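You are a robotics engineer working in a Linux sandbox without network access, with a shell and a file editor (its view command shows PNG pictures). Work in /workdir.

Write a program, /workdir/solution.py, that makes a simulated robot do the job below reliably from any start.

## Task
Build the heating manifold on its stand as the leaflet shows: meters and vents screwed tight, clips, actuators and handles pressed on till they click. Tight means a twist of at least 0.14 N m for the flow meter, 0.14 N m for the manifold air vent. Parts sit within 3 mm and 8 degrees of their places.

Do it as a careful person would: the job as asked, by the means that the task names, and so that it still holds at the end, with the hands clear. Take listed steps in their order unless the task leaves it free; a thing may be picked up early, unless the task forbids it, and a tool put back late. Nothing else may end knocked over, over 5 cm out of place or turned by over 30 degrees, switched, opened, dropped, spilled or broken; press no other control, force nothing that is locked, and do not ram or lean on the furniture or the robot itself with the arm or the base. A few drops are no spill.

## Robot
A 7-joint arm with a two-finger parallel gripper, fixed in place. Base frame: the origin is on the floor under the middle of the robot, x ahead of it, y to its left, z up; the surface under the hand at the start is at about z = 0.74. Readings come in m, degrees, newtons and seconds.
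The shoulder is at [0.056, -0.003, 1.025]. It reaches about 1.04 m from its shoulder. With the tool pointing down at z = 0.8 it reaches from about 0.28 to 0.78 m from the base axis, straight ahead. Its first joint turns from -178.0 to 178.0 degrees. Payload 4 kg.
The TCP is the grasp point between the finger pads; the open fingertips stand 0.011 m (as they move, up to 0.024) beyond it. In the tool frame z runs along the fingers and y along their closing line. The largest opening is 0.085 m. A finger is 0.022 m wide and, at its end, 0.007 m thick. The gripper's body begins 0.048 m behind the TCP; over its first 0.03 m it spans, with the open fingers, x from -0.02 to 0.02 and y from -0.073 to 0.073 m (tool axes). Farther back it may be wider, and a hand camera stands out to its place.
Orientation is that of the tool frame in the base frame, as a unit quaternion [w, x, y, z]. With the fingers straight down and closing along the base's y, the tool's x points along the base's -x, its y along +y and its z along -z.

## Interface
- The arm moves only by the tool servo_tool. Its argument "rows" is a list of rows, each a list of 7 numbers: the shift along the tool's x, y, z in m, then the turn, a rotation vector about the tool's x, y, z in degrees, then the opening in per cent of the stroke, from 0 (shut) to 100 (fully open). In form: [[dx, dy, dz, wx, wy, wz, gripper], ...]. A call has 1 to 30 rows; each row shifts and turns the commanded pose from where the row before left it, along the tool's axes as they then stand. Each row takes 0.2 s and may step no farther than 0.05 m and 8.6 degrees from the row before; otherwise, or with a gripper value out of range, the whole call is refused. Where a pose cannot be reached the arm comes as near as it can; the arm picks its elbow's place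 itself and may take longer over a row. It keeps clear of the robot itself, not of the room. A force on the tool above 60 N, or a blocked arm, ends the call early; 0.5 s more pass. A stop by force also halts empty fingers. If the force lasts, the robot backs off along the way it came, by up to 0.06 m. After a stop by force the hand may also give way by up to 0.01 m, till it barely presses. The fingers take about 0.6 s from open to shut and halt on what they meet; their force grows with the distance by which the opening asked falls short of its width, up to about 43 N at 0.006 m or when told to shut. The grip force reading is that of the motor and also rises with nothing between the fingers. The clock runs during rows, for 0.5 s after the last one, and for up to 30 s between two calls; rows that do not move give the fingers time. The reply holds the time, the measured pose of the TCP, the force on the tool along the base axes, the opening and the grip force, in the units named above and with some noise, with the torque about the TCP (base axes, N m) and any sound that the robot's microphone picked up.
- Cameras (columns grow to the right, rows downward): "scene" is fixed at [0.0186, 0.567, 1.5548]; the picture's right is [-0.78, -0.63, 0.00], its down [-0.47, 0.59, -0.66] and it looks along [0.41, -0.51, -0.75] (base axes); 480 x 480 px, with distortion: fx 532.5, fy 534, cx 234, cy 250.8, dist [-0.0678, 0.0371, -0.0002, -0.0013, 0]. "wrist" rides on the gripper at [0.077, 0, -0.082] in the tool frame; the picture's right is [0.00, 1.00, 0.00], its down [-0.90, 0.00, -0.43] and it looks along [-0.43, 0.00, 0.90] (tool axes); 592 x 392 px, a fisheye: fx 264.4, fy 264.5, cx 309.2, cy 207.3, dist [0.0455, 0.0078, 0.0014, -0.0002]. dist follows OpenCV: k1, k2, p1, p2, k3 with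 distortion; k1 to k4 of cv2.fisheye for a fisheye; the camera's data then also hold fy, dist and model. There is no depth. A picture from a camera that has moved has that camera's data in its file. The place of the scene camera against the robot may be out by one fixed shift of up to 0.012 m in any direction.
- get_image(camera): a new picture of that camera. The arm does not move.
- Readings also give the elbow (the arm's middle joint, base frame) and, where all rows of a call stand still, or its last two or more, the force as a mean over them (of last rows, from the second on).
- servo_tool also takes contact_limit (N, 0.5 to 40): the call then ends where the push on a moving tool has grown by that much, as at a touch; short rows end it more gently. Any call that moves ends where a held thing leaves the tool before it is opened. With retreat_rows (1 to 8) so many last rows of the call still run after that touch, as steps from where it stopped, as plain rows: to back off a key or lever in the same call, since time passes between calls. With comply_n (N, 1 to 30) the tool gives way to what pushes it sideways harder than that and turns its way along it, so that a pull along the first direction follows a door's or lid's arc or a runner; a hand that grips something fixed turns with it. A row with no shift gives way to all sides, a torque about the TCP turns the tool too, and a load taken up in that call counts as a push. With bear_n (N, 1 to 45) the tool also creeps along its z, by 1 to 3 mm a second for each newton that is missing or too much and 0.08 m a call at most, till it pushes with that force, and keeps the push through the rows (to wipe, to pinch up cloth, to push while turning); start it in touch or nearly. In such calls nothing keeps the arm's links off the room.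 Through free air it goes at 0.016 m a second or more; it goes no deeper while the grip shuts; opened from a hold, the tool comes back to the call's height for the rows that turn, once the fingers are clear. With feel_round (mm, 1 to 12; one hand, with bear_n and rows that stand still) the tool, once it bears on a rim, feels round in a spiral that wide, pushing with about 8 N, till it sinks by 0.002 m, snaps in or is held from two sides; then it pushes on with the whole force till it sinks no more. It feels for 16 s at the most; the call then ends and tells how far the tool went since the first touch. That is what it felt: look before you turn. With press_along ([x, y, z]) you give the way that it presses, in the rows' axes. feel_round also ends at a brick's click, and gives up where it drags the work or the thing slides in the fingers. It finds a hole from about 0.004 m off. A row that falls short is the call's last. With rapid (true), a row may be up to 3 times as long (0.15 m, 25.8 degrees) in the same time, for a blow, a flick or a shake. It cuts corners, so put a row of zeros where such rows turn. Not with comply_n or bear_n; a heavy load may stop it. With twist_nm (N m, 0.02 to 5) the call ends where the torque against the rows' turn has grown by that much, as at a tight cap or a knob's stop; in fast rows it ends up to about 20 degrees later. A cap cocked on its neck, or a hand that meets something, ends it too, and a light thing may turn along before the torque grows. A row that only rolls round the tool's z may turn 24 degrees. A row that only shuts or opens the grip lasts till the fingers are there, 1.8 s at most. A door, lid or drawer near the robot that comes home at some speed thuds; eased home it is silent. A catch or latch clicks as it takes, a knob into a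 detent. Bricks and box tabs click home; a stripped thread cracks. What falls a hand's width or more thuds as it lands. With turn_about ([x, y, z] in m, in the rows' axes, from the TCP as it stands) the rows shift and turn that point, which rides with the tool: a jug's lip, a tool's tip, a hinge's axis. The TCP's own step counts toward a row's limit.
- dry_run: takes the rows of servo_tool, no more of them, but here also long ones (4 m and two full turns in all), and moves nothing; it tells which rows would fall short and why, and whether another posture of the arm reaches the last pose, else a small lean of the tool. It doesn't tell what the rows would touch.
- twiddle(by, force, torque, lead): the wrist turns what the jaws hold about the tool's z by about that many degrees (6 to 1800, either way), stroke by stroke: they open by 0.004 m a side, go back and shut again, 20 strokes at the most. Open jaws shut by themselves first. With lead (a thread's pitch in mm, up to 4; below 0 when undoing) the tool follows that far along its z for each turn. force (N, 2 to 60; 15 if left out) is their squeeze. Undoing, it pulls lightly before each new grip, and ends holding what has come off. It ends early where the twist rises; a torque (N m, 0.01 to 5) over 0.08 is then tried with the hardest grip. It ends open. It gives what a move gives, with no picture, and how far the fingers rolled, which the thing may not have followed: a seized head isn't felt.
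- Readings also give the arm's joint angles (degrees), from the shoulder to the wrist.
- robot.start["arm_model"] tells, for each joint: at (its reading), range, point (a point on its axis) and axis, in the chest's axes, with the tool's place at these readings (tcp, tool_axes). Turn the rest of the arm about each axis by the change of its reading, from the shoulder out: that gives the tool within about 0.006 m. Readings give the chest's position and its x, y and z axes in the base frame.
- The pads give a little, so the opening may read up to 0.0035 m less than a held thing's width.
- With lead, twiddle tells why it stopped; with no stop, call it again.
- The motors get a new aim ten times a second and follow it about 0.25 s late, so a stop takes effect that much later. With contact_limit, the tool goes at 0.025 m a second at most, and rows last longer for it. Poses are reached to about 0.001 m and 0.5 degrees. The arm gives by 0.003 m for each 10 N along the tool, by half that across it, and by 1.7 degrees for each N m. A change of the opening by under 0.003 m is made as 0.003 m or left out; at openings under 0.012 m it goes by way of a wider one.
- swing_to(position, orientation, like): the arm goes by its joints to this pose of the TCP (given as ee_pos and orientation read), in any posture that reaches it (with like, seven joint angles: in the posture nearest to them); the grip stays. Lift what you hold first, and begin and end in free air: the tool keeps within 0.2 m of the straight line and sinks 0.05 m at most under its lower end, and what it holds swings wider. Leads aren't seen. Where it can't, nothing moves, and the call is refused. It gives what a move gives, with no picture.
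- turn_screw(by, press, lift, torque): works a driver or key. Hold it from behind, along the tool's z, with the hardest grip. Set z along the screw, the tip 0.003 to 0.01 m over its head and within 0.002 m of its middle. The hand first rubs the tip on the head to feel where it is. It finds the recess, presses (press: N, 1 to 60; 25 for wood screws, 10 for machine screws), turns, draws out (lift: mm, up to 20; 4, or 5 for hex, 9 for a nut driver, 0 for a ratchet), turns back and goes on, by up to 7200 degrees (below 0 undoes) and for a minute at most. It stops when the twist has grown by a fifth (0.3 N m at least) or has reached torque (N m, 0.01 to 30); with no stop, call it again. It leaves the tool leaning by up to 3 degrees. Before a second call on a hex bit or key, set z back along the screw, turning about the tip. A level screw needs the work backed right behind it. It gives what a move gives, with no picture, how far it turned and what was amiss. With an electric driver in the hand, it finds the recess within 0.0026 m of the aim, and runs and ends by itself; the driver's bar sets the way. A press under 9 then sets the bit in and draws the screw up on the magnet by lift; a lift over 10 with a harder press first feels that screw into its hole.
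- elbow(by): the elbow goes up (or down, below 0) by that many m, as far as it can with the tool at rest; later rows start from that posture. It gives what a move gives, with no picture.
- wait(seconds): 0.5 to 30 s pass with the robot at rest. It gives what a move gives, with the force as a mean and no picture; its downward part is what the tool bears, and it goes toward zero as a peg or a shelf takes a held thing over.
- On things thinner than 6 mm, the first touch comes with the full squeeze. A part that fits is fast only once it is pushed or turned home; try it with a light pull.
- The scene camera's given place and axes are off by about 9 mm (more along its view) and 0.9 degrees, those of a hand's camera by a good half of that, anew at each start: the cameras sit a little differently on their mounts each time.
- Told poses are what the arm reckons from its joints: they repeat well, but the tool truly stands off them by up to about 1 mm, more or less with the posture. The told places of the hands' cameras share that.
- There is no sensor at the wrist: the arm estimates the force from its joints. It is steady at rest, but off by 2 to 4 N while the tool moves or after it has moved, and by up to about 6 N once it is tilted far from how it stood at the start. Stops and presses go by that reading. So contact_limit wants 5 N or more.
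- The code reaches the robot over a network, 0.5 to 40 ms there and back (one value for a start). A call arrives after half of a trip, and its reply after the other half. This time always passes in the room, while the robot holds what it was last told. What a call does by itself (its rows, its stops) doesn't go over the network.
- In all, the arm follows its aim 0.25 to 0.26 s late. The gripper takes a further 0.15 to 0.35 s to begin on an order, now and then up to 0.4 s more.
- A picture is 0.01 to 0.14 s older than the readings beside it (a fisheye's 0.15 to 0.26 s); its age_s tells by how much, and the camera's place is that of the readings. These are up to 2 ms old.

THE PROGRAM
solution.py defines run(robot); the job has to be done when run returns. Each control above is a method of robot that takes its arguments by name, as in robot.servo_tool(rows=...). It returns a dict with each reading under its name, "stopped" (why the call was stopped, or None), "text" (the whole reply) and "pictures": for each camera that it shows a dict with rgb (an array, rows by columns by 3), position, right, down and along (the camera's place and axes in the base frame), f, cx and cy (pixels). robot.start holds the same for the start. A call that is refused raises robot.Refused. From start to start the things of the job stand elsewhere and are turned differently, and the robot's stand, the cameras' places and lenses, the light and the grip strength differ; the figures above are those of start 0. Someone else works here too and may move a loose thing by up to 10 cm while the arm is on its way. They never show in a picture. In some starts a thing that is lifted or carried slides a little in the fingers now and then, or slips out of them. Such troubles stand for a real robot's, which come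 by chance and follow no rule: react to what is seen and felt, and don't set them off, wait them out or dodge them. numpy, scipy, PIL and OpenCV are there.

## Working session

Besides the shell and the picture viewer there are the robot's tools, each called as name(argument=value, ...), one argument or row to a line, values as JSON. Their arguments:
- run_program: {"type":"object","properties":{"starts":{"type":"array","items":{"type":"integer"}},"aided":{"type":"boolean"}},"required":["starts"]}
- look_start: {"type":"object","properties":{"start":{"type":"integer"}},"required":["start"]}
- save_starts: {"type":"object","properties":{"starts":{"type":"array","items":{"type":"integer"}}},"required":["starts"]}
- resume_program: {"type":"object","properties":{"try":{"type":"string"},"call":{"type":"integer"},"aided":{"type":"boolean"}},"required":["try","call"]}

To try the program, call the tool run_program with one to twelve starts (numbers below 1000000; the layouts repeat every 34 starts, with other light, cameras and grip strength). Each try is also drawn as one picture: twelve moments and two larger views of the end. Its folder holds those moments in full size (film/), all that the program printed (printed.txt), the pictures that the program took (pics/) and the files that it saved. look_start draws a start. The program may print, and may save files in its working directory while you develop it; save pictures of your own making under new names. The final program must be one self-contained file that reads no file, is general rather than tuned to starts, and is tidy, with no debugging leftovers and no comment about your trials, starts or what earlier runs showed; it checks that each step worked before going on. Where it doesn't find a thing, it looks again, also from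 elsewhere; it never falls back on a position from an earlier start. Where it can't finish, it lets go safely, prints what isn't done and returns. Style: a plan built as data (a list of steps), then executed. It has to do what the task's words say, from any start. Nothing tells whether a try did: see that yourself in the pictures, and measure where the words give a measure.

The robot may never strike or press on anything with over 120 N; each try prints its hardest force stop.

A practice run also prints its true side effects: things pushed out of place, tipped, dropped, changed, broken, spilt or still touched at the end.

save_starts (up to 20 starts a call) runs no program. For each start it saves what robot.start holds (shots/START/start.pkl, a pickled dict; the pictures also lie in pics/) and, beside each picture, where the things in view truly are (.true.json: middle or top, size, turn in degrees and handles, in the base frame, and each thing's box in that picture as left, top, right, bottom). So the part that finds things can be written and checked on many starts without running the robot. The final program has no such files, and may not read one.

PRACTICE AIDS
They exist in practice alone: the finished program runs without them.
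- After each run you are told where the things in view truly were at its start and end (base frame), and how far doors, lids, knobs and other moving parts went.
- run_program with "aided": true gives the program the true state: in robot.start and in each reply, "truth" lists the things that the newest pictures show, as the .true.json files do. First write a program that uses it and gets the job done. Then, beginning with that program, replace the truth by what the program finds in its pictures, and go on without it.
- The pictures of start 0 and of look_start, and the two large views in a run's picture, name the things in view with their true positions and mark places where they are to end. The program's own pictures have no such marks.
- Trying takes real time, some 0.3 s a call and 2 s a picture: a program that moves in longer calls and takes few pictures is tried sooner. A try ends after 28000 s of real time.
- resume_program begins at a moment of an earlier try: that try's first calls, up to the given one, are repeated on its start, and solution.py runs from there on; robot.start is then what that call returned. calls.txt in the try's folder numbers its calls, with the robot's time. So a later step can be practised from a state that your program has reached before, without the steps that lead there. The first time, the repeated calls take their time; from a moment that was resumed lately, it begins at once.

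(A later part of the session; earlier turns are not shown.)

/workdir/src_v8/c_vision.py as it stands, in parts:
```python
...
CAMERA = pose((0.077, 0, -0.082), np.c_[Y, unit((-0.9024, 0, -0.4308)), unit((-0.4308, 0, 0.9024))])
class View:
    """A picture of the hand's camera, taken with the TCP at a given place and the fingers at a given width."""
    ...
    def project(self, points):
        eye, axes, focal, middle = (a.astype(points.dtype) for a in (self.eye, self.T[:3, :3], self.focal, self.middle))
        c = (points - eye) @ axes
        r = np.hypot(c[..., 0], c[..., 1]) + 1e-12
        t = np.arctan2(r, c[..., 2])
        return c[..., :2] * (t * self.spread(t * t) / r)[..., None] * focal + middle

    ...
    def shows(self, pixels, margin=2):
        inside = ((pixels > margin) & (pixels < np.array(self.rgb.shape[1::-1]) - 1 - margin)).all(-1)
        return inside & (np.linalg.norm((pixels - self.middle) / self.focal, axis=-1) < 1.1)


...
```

run_program(
  starts=[136,137,138,140,141,143,146,147,148],
)

```text
start 136: the program ran to its end; ended at 4927 s after 2759 calls; force stops 0; side effects: none; picture: runs/045_start136/film.png
truly, at the start (base frame, m): flow bar middle [0.426, -0.024, 0.782], turned 178.0 degrees; return bar middle [0.405, -0.152, 0.781], turned -25.0 degrees; red lock ring middle [0.3, 0.334, 0.747], turned 1.0 degrees; red lock ring middle [0.74, 0.237, 0.747], turned 74.0 degrees; red lock ring middle [0.57, 0.089, 0.747], turned -113.0 degrees; saddle clip middle [0.646, 0.038, 0.748], turned -9.0 degrees; saddle clip middle [0.42, 0.423, 0.748], turned 11.0 degrees; saddle clip middle [0.384, -0.561, 0.748], turned -99.0 degrees; saddle clip middle [0.619, -0.229, 0.748], turned -56.0 degrees; flow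 meter middle [0.633, 0.295, 0.751], turned -34.0 degrees; valve actuator middle [0.583, -0.462, 0.76], turned -91.0 degrees; flow meter middle [0.435, 0.19, 0.751], turned 133.0 degrees; valve actuator middle [0.649, -0.051, 0.76], turned 122.0 degrees; flow meter middle [0.551, 0.362, 0.751], turned 102.0 degrees; valve actuator middle [0.317, -0.404, 0.76], turned 136.0 degrees; manifold air vent middle [0.518, 0.16, 0.754], turned 153.0 degrees
truly, at the end (base frame, m): flow bar middle [0.57, -0.043, 0.857], turned -90.0 degrees; return bar middle [0.48, -0.043, 0.802], turned -90.0 degrees; red lock ring middle [0.57, -0.1, 0.909], turned -67.0 degrees; red lock ring middle [0.569, 0.0, 0.909], turned 2.0 degrees; red lock ring middle [0.571, -0.049, 0.909], turned -111.0 degrees; saddle clip middle [0.48, 0.038, 0.814], turned 90.0 degrees; saddle clip middle [0.57, -0.138, 0.869], turned 90.0 degrees; saddle clip middle [0.57, 0.038, 0.869], turned -90.0 degrees; saddle clip middle [0.48, -0.138, 0.814], turned 90.0 degrees; flow meter middle [0.57, -0.05, 0.91], turned 169.0 degrees; valve actuator middle [0.48, -0.099, 0.851], turned -59.0 degrees; flow meter middle [0.57, 0.0, 0.91], turned 1.0 degrees; valve actuator middle [0.48, 0.001, 0.851], turned -80.0 degrees; flow meter middle [0.57, -0.1, 0.91], turned 168.0 degrees; valve actuator middle [0.48, -0.049, 0.851], turned -75.0 degrees; manifold air vent middle [0.481, -0.177, 0.852], turned -133.0 degrees
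Setback: stopped in row 5: the held thing left the tool; the commanded pose is now the measured one
Setback: stopped in row 4: the held thing left the tool; the commanded pose is now the measured one
Setback: the held thing left the tool; the commanded pose is now the measured one
Setback: stopped in row 5: the held thing left the tool; the commanded pose is now the measured one
Setback: the held thing left the tool; the commanded pose is now the measured one
Setback: no actuator is found
Setback: no actuator is found
Setback: no actuator is found
Setback: no actuator is found
Setback: no actuator is found
Setback: no actuator is found
Setback: no actuator is found
The manifold is built.

start 137: the program ran to its end; ended at 2935 s after 1605 calls; force stops 0; side effects: none; picture: runs/045_start137/film.png
truly, at the start (base frame, m): flow bar middle [0.335, 0.092, 0.782], turned -90.0 degrees; return bar middle [0.453, -0.157, 0.785], turned 2.0 degrees; red lock ring middle [0.535, 0.307, 0.747], turned 90.0 degrees; red lock ring middle [0.516, 0.048, 0.747], turned 83.0 degrees; red lock ring middle [0.503, 0.179, 0.747], turned 157.0 degrees; saddle clip middle [0.644, -0.05, 0.748], turned 53.0 degrees; saddle clip middle [0.415, 0.11, 0.748], turned -158.0 degrees; saddle clip middle [0.571, -0.338, 0.748], turned -102.0 degrees; saddle clip middle [0.357, -0.479, 0.748], turned 145.0 degrees; flow meter middle [0.384, 0.329, 0.751], turned 106.0 degrees; valve actuator middle [0.495, -0.363, 0.76], turned -40.0 degrees; flow meter middle [0.678, 0.065, 0.751], turned 6.0 degrees; valve actuator middle [0.672, -0.238, 0.76], turned 160.0 degrees; flow meter middle [0.677, -0.152, 0.751], turned -56.0 degrees; valve actuator middle [0.421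, -0.265, 0.76], turned 25.0 degrees; manifold air vent middle [0.418, 0.017, 0.754], turned -54.0 degrees
truly, at the end (base frame, m): flow bar middle [0.57, -0.093, 0.857], turned -90.0 degrees; return bar middle [0.48, -0.093, 0.802], turned -90.0 degrees; red lock ring middle [0.57, -0.149, 0.909], turned 41.0 degrees; red lock ring middle [0.57, -0.1, 0.909], turned 57.0 degrees; red lock ring middle [0.569, -0.049, 0.909], turned 125.0 degrees; saddle clip middle [0.57, -0.012, 0.869], turned -90.0 degrees; saddle clip middle [0.48, -0.012, 0.814], turned -90.0 degrees; saddle clip middle [0.48, -0.188, 0.814], turned -90.0 degrees; saddle clip middle [0.57, -0.188, 0.869], turned -90.0 degrees; flow meter middle [0.57, -0.15, 0.91], turned 167.0 degrees; valve actuator middle [0.48, -0.149, 0.851], turned -161.0 degrees; flow meter middle [0.57, -0.1, 0.91], turned 166.0 degrees; valve actuator middle [0.48, -0.099, 0.851], turned -113.0 degrees; flow meter middle [0.57, -0.05, 0.91], turned 171.0 degrees; valve actuator middle [0.48, -0.049, 0.851], turned -118.0 degrees; manifold air vent middle [0.48, -0.227, 0.852], turned -114.0 degrees
Setback: the held thing left the tool; the commanded pose is now the measured one
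The manifold is built.

start 138: the program ran to its end; ended at 3050 s after 1666 calls; force stops 0; side effects: none; picture: runs/045_start138/film.png
truly, at the start (base frame, m): flow bar middle [0.335, 0.192, 0.782], turned -90.0 degrees; return bar middle [0.424, -0.008, 0.784], turned -5.0 degrees; red lock ring middle [0.673, 0.179, 0.747], turned -50.0 degrees; red lock ring middle [0.633, 0.038, 0.747], turned 86.0 degrees; red lock ring middle [0.513, 0.159, 0.747], turned -31.0 degrees; saddle clip middle [0.509, 0.261, 0.748], turned -48.0 degrees; saddle clip middle [0.531, 0.41, 0.748], turned 130.0 degrees; saddle clip middle [0.373, -0.477, 0.748], turned -159.0 degrees; saddle clip middle [0.568, -0.219, 0.748], turned -78.0 degrees; flow meter middle [0.42, 0.377, 0.751], turned 57.0 degrees; valve actuator middle [0.273, -0.3, 0.76], turned -167.0 degrees; flow meter middle [0.421, 0.165, 0.751], turned -111.0 degrees; valve actuator middle [0.681, -0.206, 0.76], turned -5.0 degrees; flow meter middle [0.417, 0.26, 0.751], turned 167.0 degrees; valve actuator middle [0.421, -0.158, 0.76], turned 114.0 degrees; manifold air vent middle [0.659, 0.271, 0.754], turned 49.0 degrees
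truly, at the end (base frame, m): flow bar middle [0.57, 0.007, 0.857], turned -90.0 degrees; return bar middle [0.48, 0.007, 0.802], turned -90.0 degrees; red lock ring middle [0.57, 0.0, 0.909], turned -54.0 degrees; red lock ring middle [0.57, 0.05, 0.909], turned 67.0 degrees; red lock ring middle [0.57, -0.05, 0.909], turned -34.0 degrees; saddle clip middle [0.48, 0.088, 0.814], turned 90.0 degrees; saddle clip middle [0.57, 0.088, 0.869], turned 90.0 degrees; saddle clip middle [0.57, -0.088, 0.869], turned -90.0 degrees; saddle clip middle [0.48, -0.088, 0.814], turned 90.0 degrees; flow meter middle [0.57, -0.049, 0.91], turned -172.0 degrees; valve actuator middle [0.48, -0.049, 0.851], turned -20.0 degrees; flow meter middle [0.57, 0.051, 0.91], turned 156.0 degrees; valve actuator middle [0.48, 0.001, 0.851], turned -65.0 degrees; flow meter middle [0.57, 0.001, 0.91], turned 171.0 degrees; valve actuator middle [0.48, 0.051, 0.851], turned -51.0 degrees; manifold air vent middle [0.48, -0.127, 0.852], turned -114.0 degrees
Setback: stopped in row 4: the held thing left the tool; the commanded pose is now the measured one
Setback: the held thing left the tool; the commanded pose is now the measured one
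Setback: stopped in row 8: the held thing left the tool; the commanded pose is now the measured one
The manifold is built.

start 140: the program ran to its end; ended at 3789 s after 2079 calls; force stops 0; side effects: none; picture: runs/045_start140/film.png
truly, at the start (base frame, m): flow bar middle [0.008, 0.471, 0.776], turned -41.0 degrees; return bar middle [0.37, 0.174, 0.782], turned -45.0 degrees; red lock ring middle [0.52, 0.477, 0.747], turned -151.0 degrees; red lock ring middle [0.301, 0.355, 0.747], turned 122.0 degrees; red lock ring middle [0.089, 0.586, 0.747], turned -75.0 degrees; saddle clip middle [-0.064, 0.706, 0.748], turned 0.0 degrees; saddle clip middle [0.05, 0.755, 0.748], turned -165.0 degrees; saddle clip middle [0.44, 0.021, 0.748], turned 48.0 degrees; saddle clip middle [0.536, 0.113, 0.748], turned 100.0 degrees; flow meter middle [0.285, 0.75, 0.751], turned 101.0 degrees; valve actuator middle [0.42, 0.221, 0.76], turned 138.0 degrees; flow meter middle [0.13, 0.54, 0.751], turned 137.0 degrees; valve actuator middle [0.684, 0.055, 0.76], turned 16.0 degrees; flow meter middle [0.365, 0.61, 0.751], turned 107.0 degrees; valve actuator middle [0.627, 0.215, 0.76], turned 154.0 degrees; manifold air vent middle [0.222, 0.586, 0.754], turned 88.0 degrees
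truly, at the end (base frame, m): flow bar middle [0.399, 0.478, 0.857], turned -45.0 degrees; return bar middle [0.334, 0.415, 0.802], turned -45.0 degrees; red lock ring middle [0.368, 0.508, 0.909], turned 174.0 degrees; red lock ring middle [0.403, 0.474, 0.909], turned -164.0 degrees; red lock ring middle [0.438, 0.437, 0.909], turned -104.0 degrees; saddle clip middle [0.341, 0.536, 0.869], turned -45.0 degrees; saddle clip middle [0.277, 0.472, 0.814], turned -44.0 degrees; saddle clip middle [0.465, 0.412, 0.869], turned 135.0 degrees; saddle clip middle [0.402, 0.348, 0.814], turned -45.0 degrees; flow meter middle [0.403, 0.473, 0.91], turned 156.0 degrees; valve actuator middle [0.304, 0.446, 0.851], turned -46.0 degrees; flow meter middle [0.368, 0.508, 0.91], turned 68.0 degrees; valve actuator middle [0.374, 0.375, 0.851], turned 127.0 degrees; flow meter middle [0.439, 0.438, 0.91], turned -9.0 degrees; valve actuator middle [0.339, 0.41, 0.851], turned -50.0 degrees; manifold air vent middle [0.43, 0.32, 0.852], turned 135.0 degrees
Setback: the saddle clip is not where it was
Setback: the held thing left the tool; the commanded pose is now the measured one
Setback: the held thing left the tool; the commanded pose is now the measured one
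Setback: no flow meter can be brought to its place
Setback: no flow meter can be brought to its place
Setback: stopped in row 5: the held thing left the tool; the commanded pose is now the measured one
Setback: stopped in row 3: the held thing left the tool; the commanded pose is now the measured one
Setback: the held thing left the tool; the commanded pose is now the measured one
Setback: the held thing left the tool; the commanded pose is now the measured one
Setback: the held thing left the tool; the commanded pose is now the measured one
The manifold is built.

start 141: the program ran to its end; ended at 2839 s after 1510 calls; force stops 0; side effects: none; picture: runs/045_start141/film.png
truly, at the start (base frame, m): flow bar middle [0.285, 0.392, 0.782], turned -90.0 degrees; return bar middle [0.488, 0.034, 0.776], turned 171.0 degrees; red lock ring middle [0.489, 0.596, 0.747], turned -118.0 degrees; red lock ring middle [0.548, 0.737, 0.747], turned -45.0 degrees; red lock ring middle [0.358, 0.298, 0.747], turned -16.0 degrees; saddle clip middle [0.339, 0.43, 0.748], turned -179.0 degrees; saddle clip middle [0.215, 0.325, 0.748], turned 13.0 degrees; saddle clip middle [0.418, -0.16, 0.748], turned 77.0 degrees; saddle clip middle [0.422, -0.279, 0.748], turned -8.0 degrees; flow meter middle [0.635, 0.441, 0.751], turned 19.0 degrees; valve actuator middle [0.499, -0.269, 0.76], turned 163.0 degrees; flow meter middle [0.508, 0.444, 0.751], turned -166.0 degrees; valve actuator middle [0.735, -0.082, 0.76], turned 180.0 degrees; flow meter middle [0.393, 0.408, 0.751], turned -1.0 degrees; valve actuator middle [0.36, -0.063, 0.76], turned 107.0 degrees; manifold air vent middle [0.691, 0.545, 0.754], turned 63.0 degrees
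truly, at the end (base frame, m): flow bar middle [0.52, 0.206, 0.857], turned -90.0 degrees; return bar middle [0.43, 0.207, 0.802], turned -90.0 degrees; red lock ring middle [0.52, 0.199, 0.909], turned -157.0 degrees; red lock ring middle [0.52, 0.15, 0.909], turned 81.0 degrees; red lock ring middle [0.519, 0.25, 0.909], turned -22.0 degrees; saddle clip middle [0.43, 0.288, 0.814], turned 90.0 degrees; saddle clip middle [0.52, 0.288, 0.869], turned 90.0 degrees; saddle clip middle [0.43, 0.112, 0.814], turned 90.0 degrees; saddle clip middle [0.52, 0.112, 0.869], turned 90.0 degrees; flow meter middle [0.52, 0.15, 0.91], turned -159.0 degrees; valve actuator middle [0.43, 0.151, 0.851], turned 120.0 degrees; flow meter middle [0.52, 0.25, 0.91], turned 36.0 degrees; valve actuator middle [0.43, 0.201, 0.851], turned -61.0 degrees; flow meter middle [0.52, 0.2, 0.91], turned -150.0 degrees; valve actuator middle [0.43, 0.251, 0.851], turned 106.0 degrees; manifold air vent middle [0.519, 0.072, 0.907], turned -71.0 degrees
The manifold is built.

start 143: the program ran to its end; ended at 4145 s after 2252 calls; force stops 0; side effects: none; picture: runs/045_start143/film.png
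truly, at the start (base frame, m): flow bar middle [0.449, 0.08, 0.785], turned -168.0 degrees; return bar middle [0.335, -0.138, 0.782], turned -90.0 degrees; red lock ring middle [0.57, 0.426, 0.747], turned 56.0 degrees; red lock ring middle [0.539, 0.188, 0.747], turned -81.0 degrees; red lock ring middle [0.277, 0.248, 0.747], turned -15.0 degrees; saddle clip middle [0.496, 0.559, 0.748], turned -1.0 degrees; saddle clip middle [0.462, 0.27, 0.748], turned 92.0 degrees; saddle clip middle [0.622, -0.172, 0.748], turned 77.0 degrees; saddle clip middle [0.425, -0.216, 0.748], turned 60.0 degrees; flow meter middle [0.453, 0.186, 0.754], turned 19.0 degrees; valve actuator middle [0.678, 0.111, 0.76], turned 94.0 degrees; flow meter middle [0.643, 0.362, 0.751], turned 123.0 degrees; valve actuator middle [0.657, -0.333, 0.76], turned -71.0 degrees; flow meter middle [0.63, -0.057, 0.753], turned -140.0 degrees; valve actuator middle [0.549, -0.122, 0.76], turned 172.0 degrees; manifold air vent middle [0.421, 0.449, 0.754], turned 42.0 degrees
truly, at the end (base frame, m): flow bar middle [0.57, 0.057, 0.857], turned -90.0 degrees; return bar middle [0.48, 0.057, 0.802], turned -90.0 degrees; red lock ring middle [0.57, 0.1, 0.909], turned -21.0 degrees; red lock ring middle [0.57, 0.0, 0.909], turned -114.0 degrees; red lock ring middle [0.571, 0.05, 0.909], turned -130.0 degrees; saddle clip middle [0.57, -0.038, 0.869], turned 90.0 degrees; saddle clip middle [0.48, 0.138, 0.814], turned 90.0 degrees; saddle clip middle [0.57, 0.138, 0.869], turned -90.0 degrees; saddle clip middle [0.48, -0.038, 0.814], turned -90.0 degrees; flow meter middle [0.57, 0.0, 0.91], turned 179.0 degrees; valve actuator middle [0.48, 0.001, 0.851], turned -55.0 degrees; flow meter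 middle [0.57, 0.1, 0.91], turned 20.0 degrees; valve actuator middle [0.48, 0.051, 0.851], turned -83.0 degrees; flow meter middle [0.57, 0.05, 0.91], turned 168.0 degrees; valve actuator middle [0.48, 0.101, 0.851], turned -35.0 degrees; manifold air vent middle [0.569, -0.078, 0.907], turned -114.0 degrees
Setback: stopped in row 4: the held thing left the tool; the commanded pose is now the measured one
Setback: stopped in row 4: the held thing left the tool; the commanded pose is now the measured one
Setback: the held thing left the tool; the commanded pose is now the measured one
Setback: the held thing left the tool; the commanded pose is now the measured one
Setback: stopped in row 5: the held thing left the tool; the commanded pose is now the measured one
Setback: no actuator is found
Setback: no actuator is found
Setback: no actuator is found
Setback: no actuator is found
Setback: the held thing left the tool; the commanded pose is now the measured one
The manifold is built.

start 146: the program ran to its end; ended at 3695 s after 2044 calls; force stops 0; side effects: none; picture: runs/045_start146/film.png
truly, at the start (base frame, m): flow bar middle [0.385, 0.292, 0.782], turned -90.0 degrees; return bar middle [0.385, -0.088, 0.782], turned -90.0 degrees; red lock ring middle [0.707, 0.432, 0.747], turned -143.0 degrees; red lock ring middle [0.558, 0.256, 0.747], turned -164.0 degrees; red lock ring middle [0.421, 0.478, 0.747], turned 175.0 degrees; saddle clip middle [0.364, 0.096, 0.748], turned 173.0 degrees; saddle clip middle [0.681, 0.072, 0.748], turned 171.0 degrees; saddle clip middle [0.629, -0.215, 0.748], turned 179.0 degrees; saddle clip middle [0.71, -0.126, 0.748], turned -51.0 degrees; flow meter middle [0.565, 0.388, 0.751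], turned 113.0 degrees; valve actuator middle [0.46, 0.031, 0.76], turned 160.0 degrees; flow meter middle [0.689, 0.351, 0.751], turned 44.0 degrees; valve actuator middle [0.509, -0.221, 0.76], turned 57.0 degrees; flow meter middle [0.47, 0.278, 0.751], turned -16.0 degrees; valve actuator middle [0.686, -0.023, 0.76], turned -14.0 degrees; manifold air vent middle [0.48, 0.44, 0.754], turned -152.0 degrees
truly, at the end (base frame, m): flow bar middle [0.619, 0.107, 0.857], turned -90.0 degrees; return bar middle [0.53, 0.106, 0.802], turned -90.0 degrees; red lock ring middle [0.619, 0.151, 0.909], turned -172.0 degrees; red lock ring middle [0.619, 0.05, 0.909], turned -180.0 degrees; red lock ring middle [0.62, 0.1, 0.909], turned 138.0 degrees; saddle clip middle [0.62, 0.012, 0.869], turned -90.0 degrees; saddle clip middle [0.62, 0.188, 0.869], turned 90.0 degrees; saddle clip middle [0.53, 0.012, 0.814], turned -90.0 degrees; saddle clip middle [0.53, 0.188, 0.814], turned -90.0 degrees; flow meter middle [0.619, 0.051, 0.91], turned -179.0 degrees; valve actuator middle [0.53, 0.15, 0.851], turned 151.0 degrees; flow meter middle [0.619, 0.101, 0.91], turned 167.0 degrees; valve actuator middle [0.53, 0.05, 0.851], turned 7.0 degrees; flow meter middle [0.619, 0.151, 0.91], turned 49.0 degrees; valve actuator middle [0.53, 0.1, 0.851], turned -98.0 degrees; manifold air vent middle [0.53, -0.028, 0.852], turned -79.0 degrees
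Setback: stopped in row 4: the held thing left the tool; the commanded pose is now the measured one
Setback: stopped in row 4: the held thing left the tool; the commanded pose is now the measured one
Setback: stopped in row 4: the held thing left the tool; the commanded pose is now the measured one
Setback: stopped in row 4: the held thing left the tool; the commanded pose is now the measured one
Setback: stopped in row 4: the held thing left the tool; the commanded pose is now the measured one
The manifold is built.

start 147: the program ran to its end; ended at 3353 s after 1880 calls; force stops 0; side effects: none; picture: runs/045_start147/film.png
truly, at the start (base frame, m): flow bar middle [0.335, 0.042, 0.782], turned -90.0 degrees; return bar middle [0.41, -0.191, 0.782], turned 174.0 degrees; red lock ring middle [0.512, 0.347, 0.747], turned -96.0 degrees; red lock ring middle [0.39, 0.307, 0.747], turned -117.0 degrees; red lock ring middle [0.808, 0.127, 0.747], turned 28.0 degrees; saddle clip middle [0.403, -0.116, 0.748], turned -130.0 degrees; saddle clip middle [0.438, 0.059, 0.748], turned 44.0 degrees; saddle clip middle [0.279, -0.114, 0.748], turned 5.0 degrees; saddle clip middle [0.36, -0.558, 0.748], turned 2.0 degrees; flow meter middle [0.518, 0.015, 0.751], turned -70.0 degrees; valve actuator middle [0.656, -0.077, 0.76], turned 74.0 degrees; flow meter middle [0.399, -0.031, 0.751], turned 54.0 degrees; valve actuator middle [0.597, -0.3, 0.76], turned 1.0 degrees; flow meter middle [0.681, 0.095, 0.751], turned 109.0 degrees; valve actuator middle [0.401, -0.477, 0.76], turned 45.0 degrees; manifold air vent middle [0.542, 0.264, 0.754], turned -152.0 degrees
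truly, at the end (base frame, m): flow bar middle [0.57, -0.143, 0.857], turned -90.0 degrees; return bar middle [0.48, -0.143, 0.802], turned -90.0 degrees; red lock ring middle [0.569, -0.199, 0.909], turned -160.0 degrees; red lock ring middle [0.57, -0.15, 0.909], turned -172.0 degrees; red lock ring middle [0.571, -0.099, 0.909], turned -42.0 degrees; saddle clip middle [0.48, -0.062, 0.814], turned -90.0 degrees; saddle clip middle [0.57, -0.062, 0.869], turned 90.0 degrees; saddle clip middle [0.48, -0.238, 0.814], turned -90.0 degrees; saddle clip middle [0.57, -0.238, 0.869], turned -90.0 degrees; flow meter middle [0.57, -0.149, 0.91], turned 149.0 degrees; valve actuator middle [0.48, -0.1, 0.851], turned 5.0 degrees; flow meter middle [0.57, -0.099, 0.91], turned -12.0 degrees; valve actuator middle [0.48, -0.15, 0.851], turned -14.0 degrees; flow meter middle [0.57, -0.199, 0.91], turned 150.0 degrees; valve actuator middle [0.48, -0.2, 0.851], turned -165.0 degrees; manifold air vent middle [0.569, -0.277, 0.907], turned 60.0 degrees
Setback: stopped in row 4: the held thing left the tool; the commanded pose is now the measured one
Setback: the held thing left the tool; the commanded pose is now the measured one
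Setback: stopped in row 4: the held thing left the tool; the commanded pose is now the measured one
Setback: the held thing left the tool; the commanded pose is now the measured one
The manifold is built.

start 148: the program ran to its end; ended at 3606 s after 1993 calls; force stops 0; side effects: none; picture: runs/045_start148/film.png
truly, at the start (base frame, m): flow bar middle [0.101, 0.443, 0.782], turned -45.0 degrees; return bar middle [0.463, 0.154, 0.776], turned -58.0 degrees; red lock ring middle [0.145, 0.53, 0.747], turned -150.0 degrees; red lock ring middle [0.171, 0.676, 0.747], turned -141.0 degrees; red lock ring middle [0.247, 0.531, 0.747], turned -178.0 degrees; saddle clip middle [-0.016, 0.661, 0.748], turned 173.0 degrees; saddle clip middle [0.346, 0.651, 0.748], turned -164.0 degrees; saddle clip middle [0.402, 0.574, 0.748], turned 6.0 degrees; saddle clip middle [0.817, 0.261, 0.748], turned 56.0 degrees; flow meter middle [0.164, 0.744, 0.751], turned -41.0 degrees; valve actuator middle [0.566, 0.431, 0.76], turned 16.0 degrees; flow meter middle [0.057, 0.726, 0.751], turned 8.0 degrees; valve actuator middle [0.719, 0.08, 0.76], turned -170.0 degrees; flow meter middle [0.277, 0.726, 0.751], turned -178.0 degrees; valve actuator middle [0.488, 0.334, 0.76], turned 155.0 degrees; manifold air vent middle [0.243, 0.3, 0.754], turned 139.0 degrees
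truly, at the end (base frame, m): flow bar middle [0.399, 0.478, 0.857], turned -45.0 degrees; return bar middle [0.334, 0.415, 0.802], turned -45.0 degrees; red lock ring middle [0.368, 0.509, 0.909], turned -141.0 degrees; red lock ring middle [0.403, 0.474, 0.909], turned -114.0 degrees; red lock ring middle [0.438, 0.437, 0.909], turned 157.0 degrees; saddle clip middle [0.341, 0.536, 0.869], turned -45.0 degrees; saddle clip middle [0.277, 0.472, 0.814], turned -45.0 degrees; saddle clip middle [0.402, 0.348, 0.814], turned 135.0 degrees; saddle clip middle [0.465, 0.412, 0.869], turned 135.0 degrees; flow meter middle [0.403, 0.473, 0.91], turned -150.0 degrees; valve actuator middle [0.303, 0.446, 0.851], turned -53.0 degrees; flow meter middle [0.439, 0.438, 0.91], turned -135.0 degrees; valve actuator middle [0.374, 0.375, 0.851], turned 135.0 degrees; flow meter middle [0.368, 0.508, 0.91], turned 76.0 degrees; valve actuator middle [0.339, 0.41, 0.851], turned -29.0 degrees; manifold air vent middle [0.429, 0.32, 0.852], turned -56.0 degrees
Setback: stopped in row 4: the held thing left the tool; the commanded pose is now the measured one
Setback: stopped in row 4: the held thing left the tool; the commanded pose is now the measured one
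Setback: the saddle clip is not where it was
Setback: stopped in row 5: the held thing left the tool; the commanded pose is now the measured one
Setback: the arm can't swing there
The manifold is built.
```

```bash
cd /workdir && ./py dev/ends.py 045; ls runs/045_start136 runs/045_start136/film; ls runs/045_start136/pics | wc -l; cmp solution.py solution_v8.py && echo same
```

```text
runs/045_start136:
calls.txt
film
film.png
pics
printed.txt
solution.py

runs/045_start136/film:
00_0s.png
01_84s.png
02_241s.png
03_469s.png
04_885s.png
05_1228s.png
06_1513s.png
07_2101s.png
08_2931s.png
09_3614s.png
10_4222s.png
11_4927s.png
982
same
```

View /workdir/tmp/m.png

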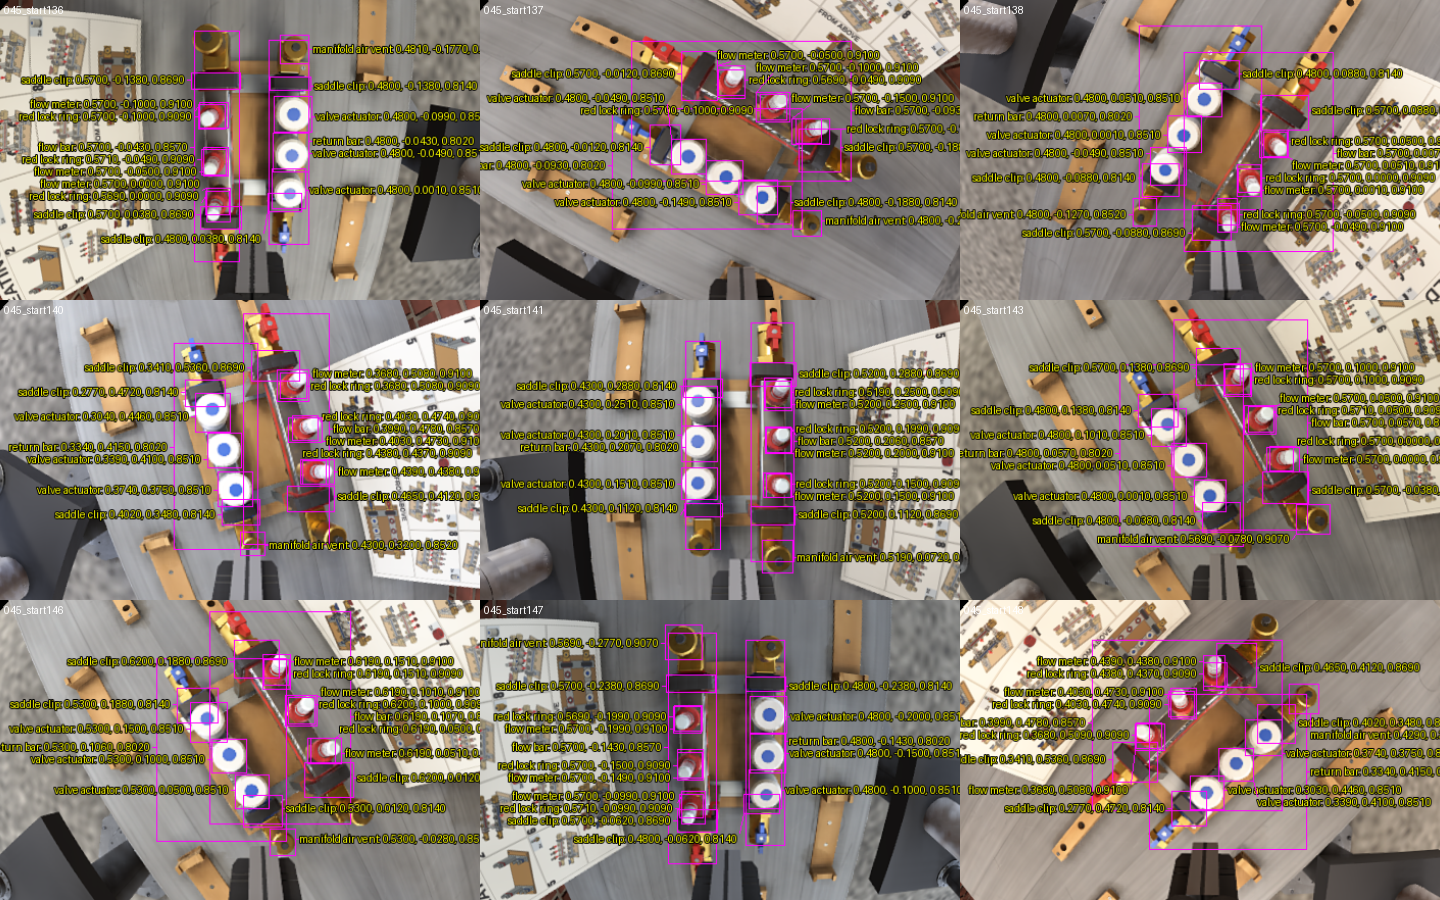

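```bash
cd /workdir && cat > dev/ends2.py <<'EOF'
"""ends2.py PREFIX: scene end views (last film frame), cropped round the stand"""
import sys,glob
import numpy as np
from PIL import Image, ImageDraw
R=sorted(glob.glob('/workdir/runs/'+sys.argv[1]+'*'),key=lambda r:int(r.split('start')[1]))
tiles=[]
for r in R:
    im=Image.open(sorted(glob.glob(r+'/film/*.png'))[-1]).convert('RGB')
    print(im.size)
    im=im.resize((480,int(480*im.size[1]/im.size[0])))
    ImageDraw.Draw(im).text((4,4),r.split('/')[-1],fill=(255,255,0)); tiles.append(im)
n=3; W,H=tiles[0].size; S=Image.new('RGB',(W*n,H*((len(tiles)+n-1)//n)))
for i,t in enumerate(tiles): S.paste(t,(i%n*W,i//n*H))
S.save('/workdir/tmp/m.png')
EOF
./py dev/ends2.py 045 | head -1; ls runs/045_start136/pics | head -4; ls runs/045_start136/pics | tail -4; head -3 runs/045_start136/calls.txt | cut -c1-250; grep -n "left" runs/045_start136/calls.txt | cut -c1-200
```

```text
(640, 400)
000_scene.json
000_scene.png
000_wrist.json
000_wrist.png
988_wrist.json
988_wrist.png
995_wrist.json
995_wrist.png
1 1.5 s servo_tool
2 4.8 s swing_to
3 5.8 s wait
```

View /workdir/tmp/m.png

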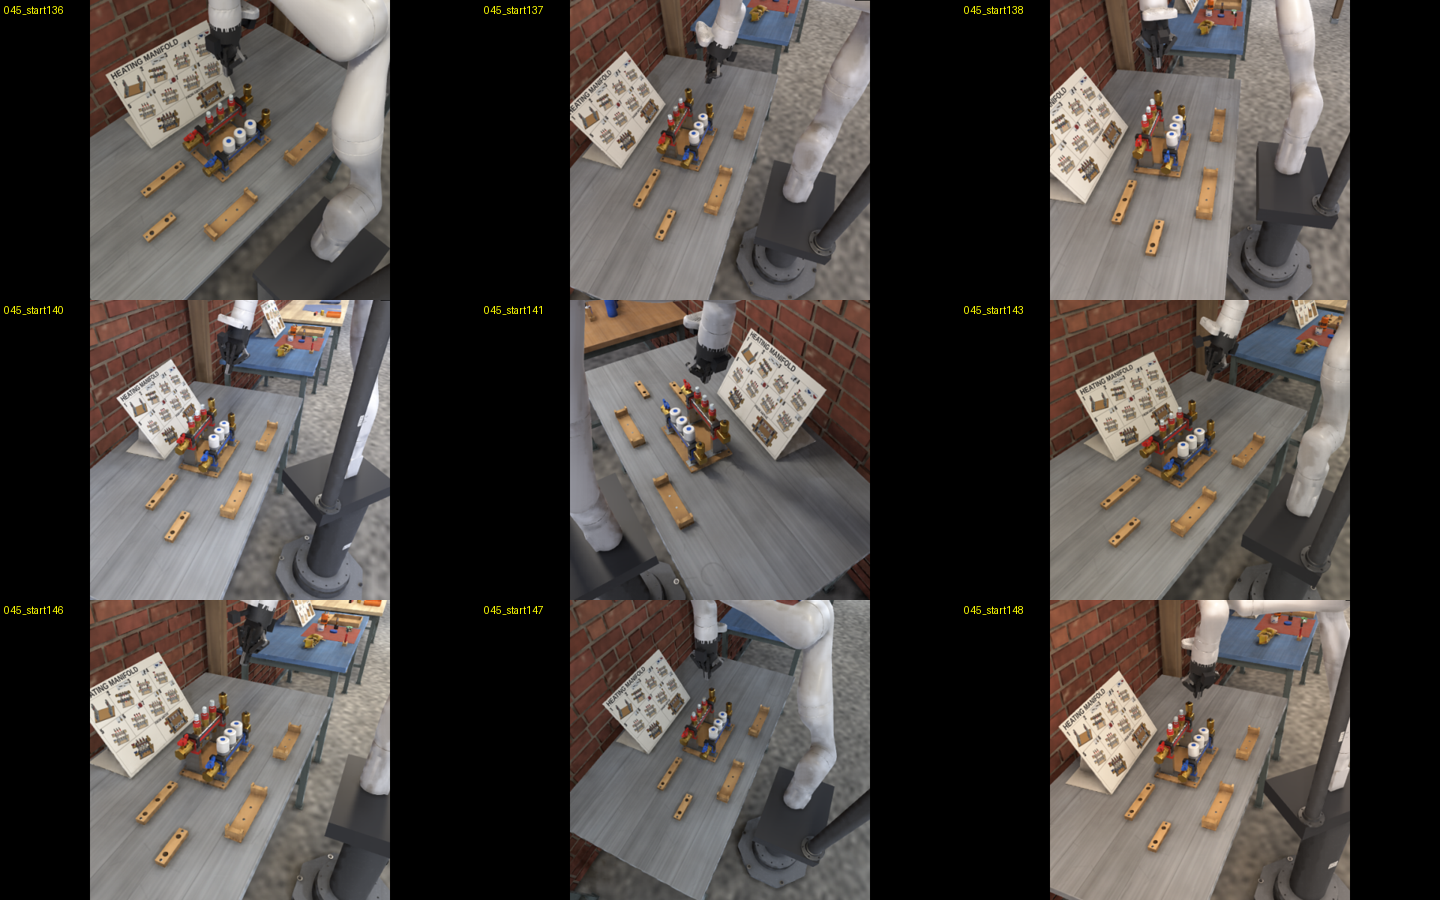

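```bash
cd /workdir && ls runs/045_start143/film && cat > tmp/v.py <<'EOF'
import glob
from PIL import Image, ImageDraw
F=sorted(glob.glob('runs/045_start136/film/*'))[8:11]+sorted(glob.glob('runs/045_start143/film/*'))[8:11]
S=Image.new('RGB',(1500,1000))
for i,f in enumerate(F):
    im=Image.open(f).convert('RGB').crop((120,0,520,400)).resize((500,500)); ImageDraw.Draw(im).text((4,4),f,fill=(255,255,0)); S.paste(im,(i%3*500,i//3*500))
S.save('tmp/m.png')
EOF
./py tmp/v.py; cat runs/045_start136/pics/988_wrist.json | head -50
```

```text
00_0s.png
01_83s.png
02_185s.png
03_375s.png
04_717s.png
05_982s.png
06_1346s.png
07_1674s.png
08_2371s.png
09_3316s.png
10_3698s.png
11_4145s.png
{"position": [0.4356, -0.4649, 0.8758], "right": [0.8676, -0.4973, -0.0002], "down": [-0.4695, -0.8191, -0.3297], "along": [0.1638, 0.2861, -0.9441], "f": 264.4, "cx": 309.2, "cy": 207.3, "fy": 264.5, "dist": [0.0455, 0.0078, 0.0014, -0.0002], "model": "fisheye", "age_s": 0.182}
```

View /workdir/tmp/m.png

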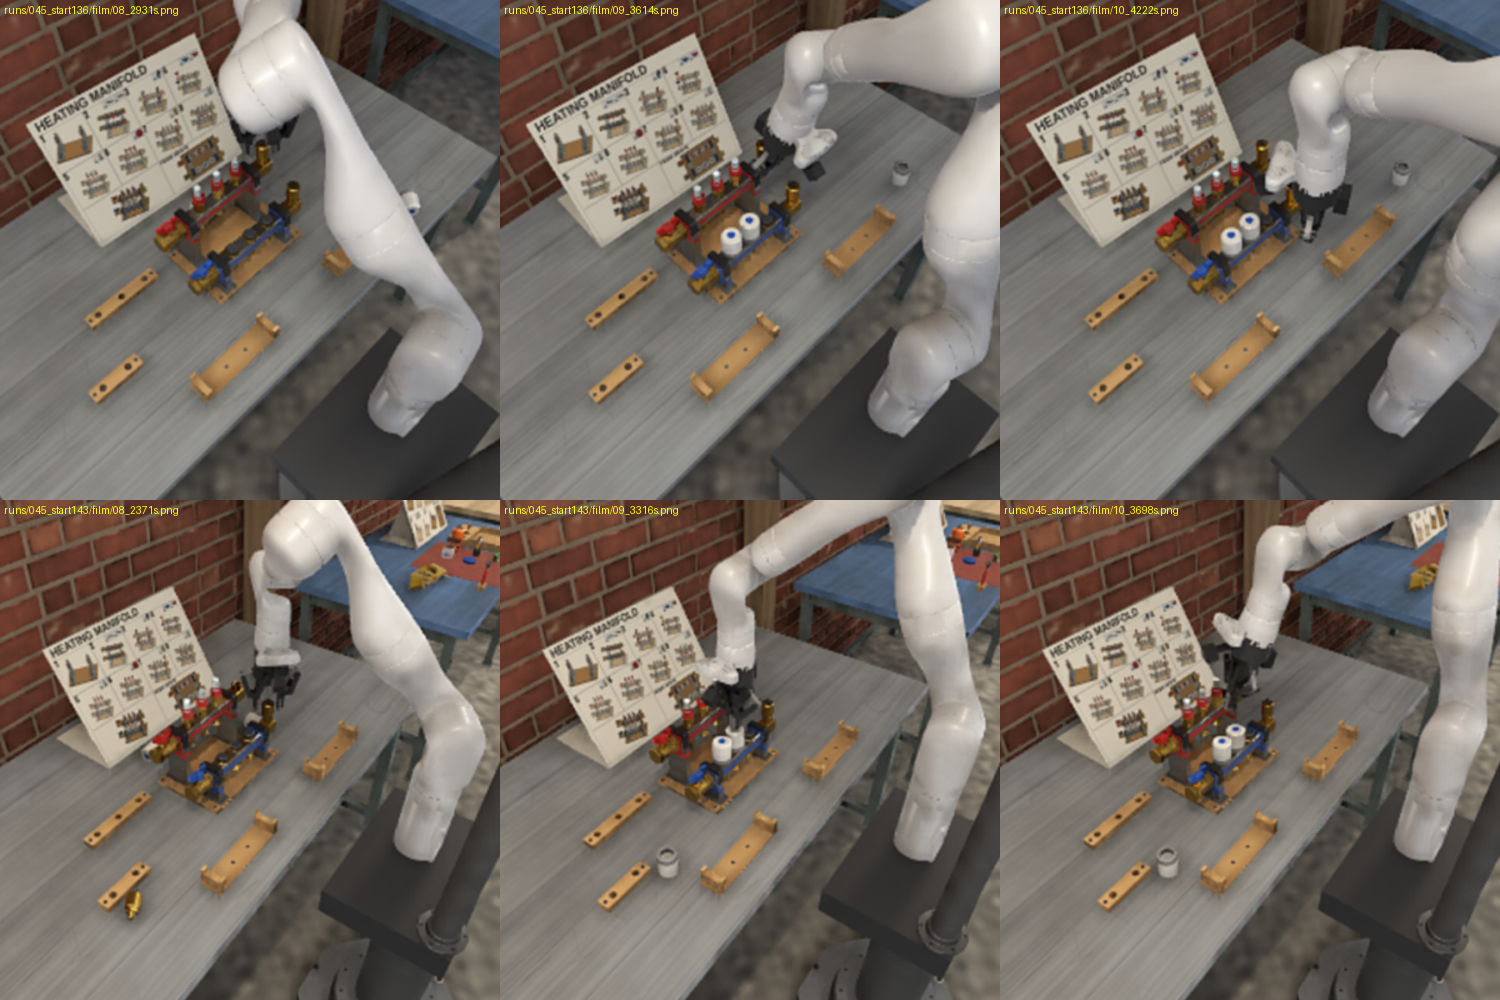

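```bash
cd /workdir && cat dev/lib.py dev/off.py | head -70; cat > tmp/u.py <<'EOF'
import sys,glob,json,re,os
sys.path.insert(0,'/workdir')
from dev.lib import *
from PIL import Image, ImageDraw
def load(run):
    out=[]
    for f in sorted(glob.glob('/workdir/runs/%s/pics/*_wrist.json'%run),key=lambda p:int(os.path.basename(p).split('_')[0])):
        d=json.load(open(f)); d['n']=int(os.path.basename(f).split('_')[0]); d['file']=f[:-4]+'png'; out.append(d)
    return out
def view(d,mount=CAMERA):
    d=dict(d); d['rgb']=np.array(Image.open(d['file']).convert('RGB'))
    axes=np.array([d['right'],d['down'],d['along']]).T@CAMERA[:3,:3].T
    return View(d,np.array(d['position'])-axes@CAMERA[:3,3],0,mount)
if __name__=='__main__':
    for run in ('045_start136','045_start143'):
        D=load(run); print(run,len(D),[d['n'] for d in D[-12:]])
        print([(d['n'],np.int32(np.array(d['position'])*1000).tolist()) for d in D[-22:]])
EOF
./py -m tmp.u
```

```text
import sys,pickle,glob,time,json; sys.path.insert(0,'/workdir')
def log(*a): print(*a)
RESUME=("",-1)
def keep(*a): pass
for f in sorted(glob.glob('/workdir/src/*.py')): exec(compile(open(f).read(),f,'exec'))
from dev.tools import sheet
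np.set_printoptions(precision=2,suppress=True,linewidth=170)
import sys; sys.path.insert(0,'/workdir')
from dev.lib import *
from dev.sh import load
import dev.lib as L
def log(*a): print(*a)
L.log=log
def rundir(p): return sorted(glob.glob('/workdir/runs/'+p+'*'))[0]
def offline(p,n=None):
    r=rundir(p); D=load(r)[:n]; m,F=pickle.load(open(r+'/found.pkl','rb'))
    sc=Scene(None); sc.mount=m; sc.stand=Thing(STAND,F[0][2],loose=False); sc.things=[sc.stand,Thing(LEAFLET_ROOM,sc.stand.T@at(10,180),loose=False)]
    return sc,[View(d['pic'],d['p'],d['w'],m) for d in D],F
def kept(p):
    K=[]; f=open(rundir(p)+'/keep.pkl','rb')
    while True:
        try: K.append(pickle.load(f))
        except Exception: return K
KINDS=[STAND,LEAFLET_ROOM,*BARS.values(),*FITTINGS,*SMALL_PARTS]
def kind_of(name,radius=None): return min([k for k in KINDS if k.name==name],key=lambda k:abs(k.shape.radius-(radius or 0)))
def job_at(rec):
    job=Job.__new__(Job); job.scene=sc=Scene(None); sc.unknown=[]; sc.mount=rec[3]
    sc.things=[Thing(kind_of(n,r),T,loose=l) for n,r,T,l in rec[2]]; sc.stand=sc.things[0]; sc.unknown=[(BEYOND_BENCH,sc.stand.T)]; return job
if __name__=='__main__':
    sc,V,F=offline(sys.argv[1],21); sc.find_stand=lambda:V; sc.sweep=lambda:[]; sc.look_at=lambda *a:[]
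    ts=sc.take_stock; sc.take_stock=lambda s,g,r: ts(s,g,1)
    t=time.time(); sc.survey(); print(time.time()-t)
    t=time.time(); te=sc.terrain(); print('terrain',time.time()-t)
    for m in (2,4,8,14,24,44,60): t=time.time(); te.under(np.zeros((1,3)),m); print(m,round(time.time()-t,3),end=' ')
045_start136 490 [2735, 2746, 2749, 2755, 2766, 2772, 2786, 2789, 2794, 2806, 2813, 2838]
[(2686, [418, -458, 952]), (2690, [304, -490, 938]), (2693, [381, -495, 950]), (2696, [458, -417, 933]), (2709, [390, -468, 952]), (2712, [348, -370, 938]), (2715, [344, -422, 954]), (2718, [460, -422, 933]), (2723, [483, -486, 841]), (2730, [483, -486, 792]), (2735, [403, -423, 911]), (2746, [386, -410, 950]), (2749, [291, -432, 935]), (2755, [345, -406, 928]), (2766, [345, -407, 879]), (2772, [260, -469, 814]), (2786, [364, -447, 952]), (2789, [441, -369, 935]), (2794, [308, -465, 911]), (2806, [309, -464, 861]), (2813, [479, -176, 975]), (2838, [523, -128, 1196])]
045_start143 379 [2240, 2243, 2249, 2261, 2272, 2275, 2278, 2281, 2286, 2299, 2306, 2328]
[(2181, [704, 51, 1042]), (2184, [696, 300, 1042]), (2187, [672, 446, 1044]), (2190, [468, 426, 943]), (2193, [311, 406, 918]), (2196, [454, 363, 953]), (2199, [348, 305, 935]), (2205, [349, 262, 841]), (2217, [347, 261, 792]), (2225, [339, 424, 908]), (2240, [339, 420, 949]), (2243, [403, 332, 930]), (2249, [379, 402, 928]), (2261, [380, 402, 879]), (2272, [420, 406, 993]), (2275, [266, 451, 973]), (2278, [369, 458, 952]), (2281, [447, 380, 935]), (2286, [315, 474, 910]), (2299, [315, 475, 860]), (2306, [499, 75, 974]), (2328, [475, 30, 1200])]
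```

```bash
cd /workdir && cat > tmp/v.py <<'EOF'
from tmp.u import *
tiles=[]
for run,p,lo,hi in (('045_start136',np.array([.39,-.45,.765]),2100,2700),('045_start143',np.array([.40,.39,.765]),1900,2200)):
    D=[d for d in load(run) if lo<d['n']<hi]; c=[]
    for d in D:
        dist=np.linalg.norm(np.array(d['position'])-p)
        if dist<0.36:
            v=view(d); px=v.project(p[None])
            if v.shows(px,30)[0]: c.append((d['n'],dist,v,px[0]))
    print(run,[(n,round(x,2)) for n,x,_,_ in c])
    for n,dist,v,px in c[:4]+c[-6:]:
        x,y=np.int32(px); im=Image.fromarray(v.rgb).crop((x-70,y-70,x+70,y+70)).resize((280,280),Image.LANCZOS); ImageDraw.Draw(im).text((3,3),'%d %.2f'%(n,dist),fill=(255,255,0)); tiles.append(im)
S=Image.new('RGB',(1400,280*((len(tiles)+4)//5)))
for i,t in enumerate(tiles): S.paste(t,(i%5*280,i//5*280))
S.save('/workdir/tmp/m.png')
EOF
./py -m tmp.v
```

```text
045_start136 [(2102, np.float64(0.29)), (2185, np.float64(0.32)), (2188, np.float64(0.29)), (2249, np.float64(0.32)), (2252, np.float64(0.29)), (2312, np.float64(0.32)), (2315, np.float64(0.29)), (2376, np.float64(0.32)), (2379, np.float64(0.29)), (2443, np.float64(0.33)), (2446, np.float64(0.29)), (2509, np.float64(0.33)), (2512, np.float64(0.29)), (2515, np.float64(0.36)), (2553, np.float64(0.31)), (2581, np.float64(0.33)), (2584, np.float64(0.29)), (2605, np.float64(0.36)), (2608, np.float64(0.2)), (2633, np.float64(0.31)), (2656, np.float64(0.33)), (2659, np.float64(0.29)), (2680, np.float64(0.32)), (2683, np.float64(0.2)), (2686, np.float64(0.19)), (2690, np.float64(0.2)), (2693, np.float64(0.19)), (2696, np.float64(0.18))]
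045_start143 [(1906, np.float64(0.31)), (1909, np.float64(0.29)), (1937, np.float64(0.2)), (1940, np.float64(0.18)), (1977, np.float64(0.31)), (2038, np.float64(0.31)), (2100, np.float64(0.31)), (2158, np.float64(0.31)), (2161, np.float64(0.29)), (2190, np.float64(0.2)), (2193, np.float64(0.18)), (2196, np.float64(0.2)), (2199, np.float64(0.2))]
```

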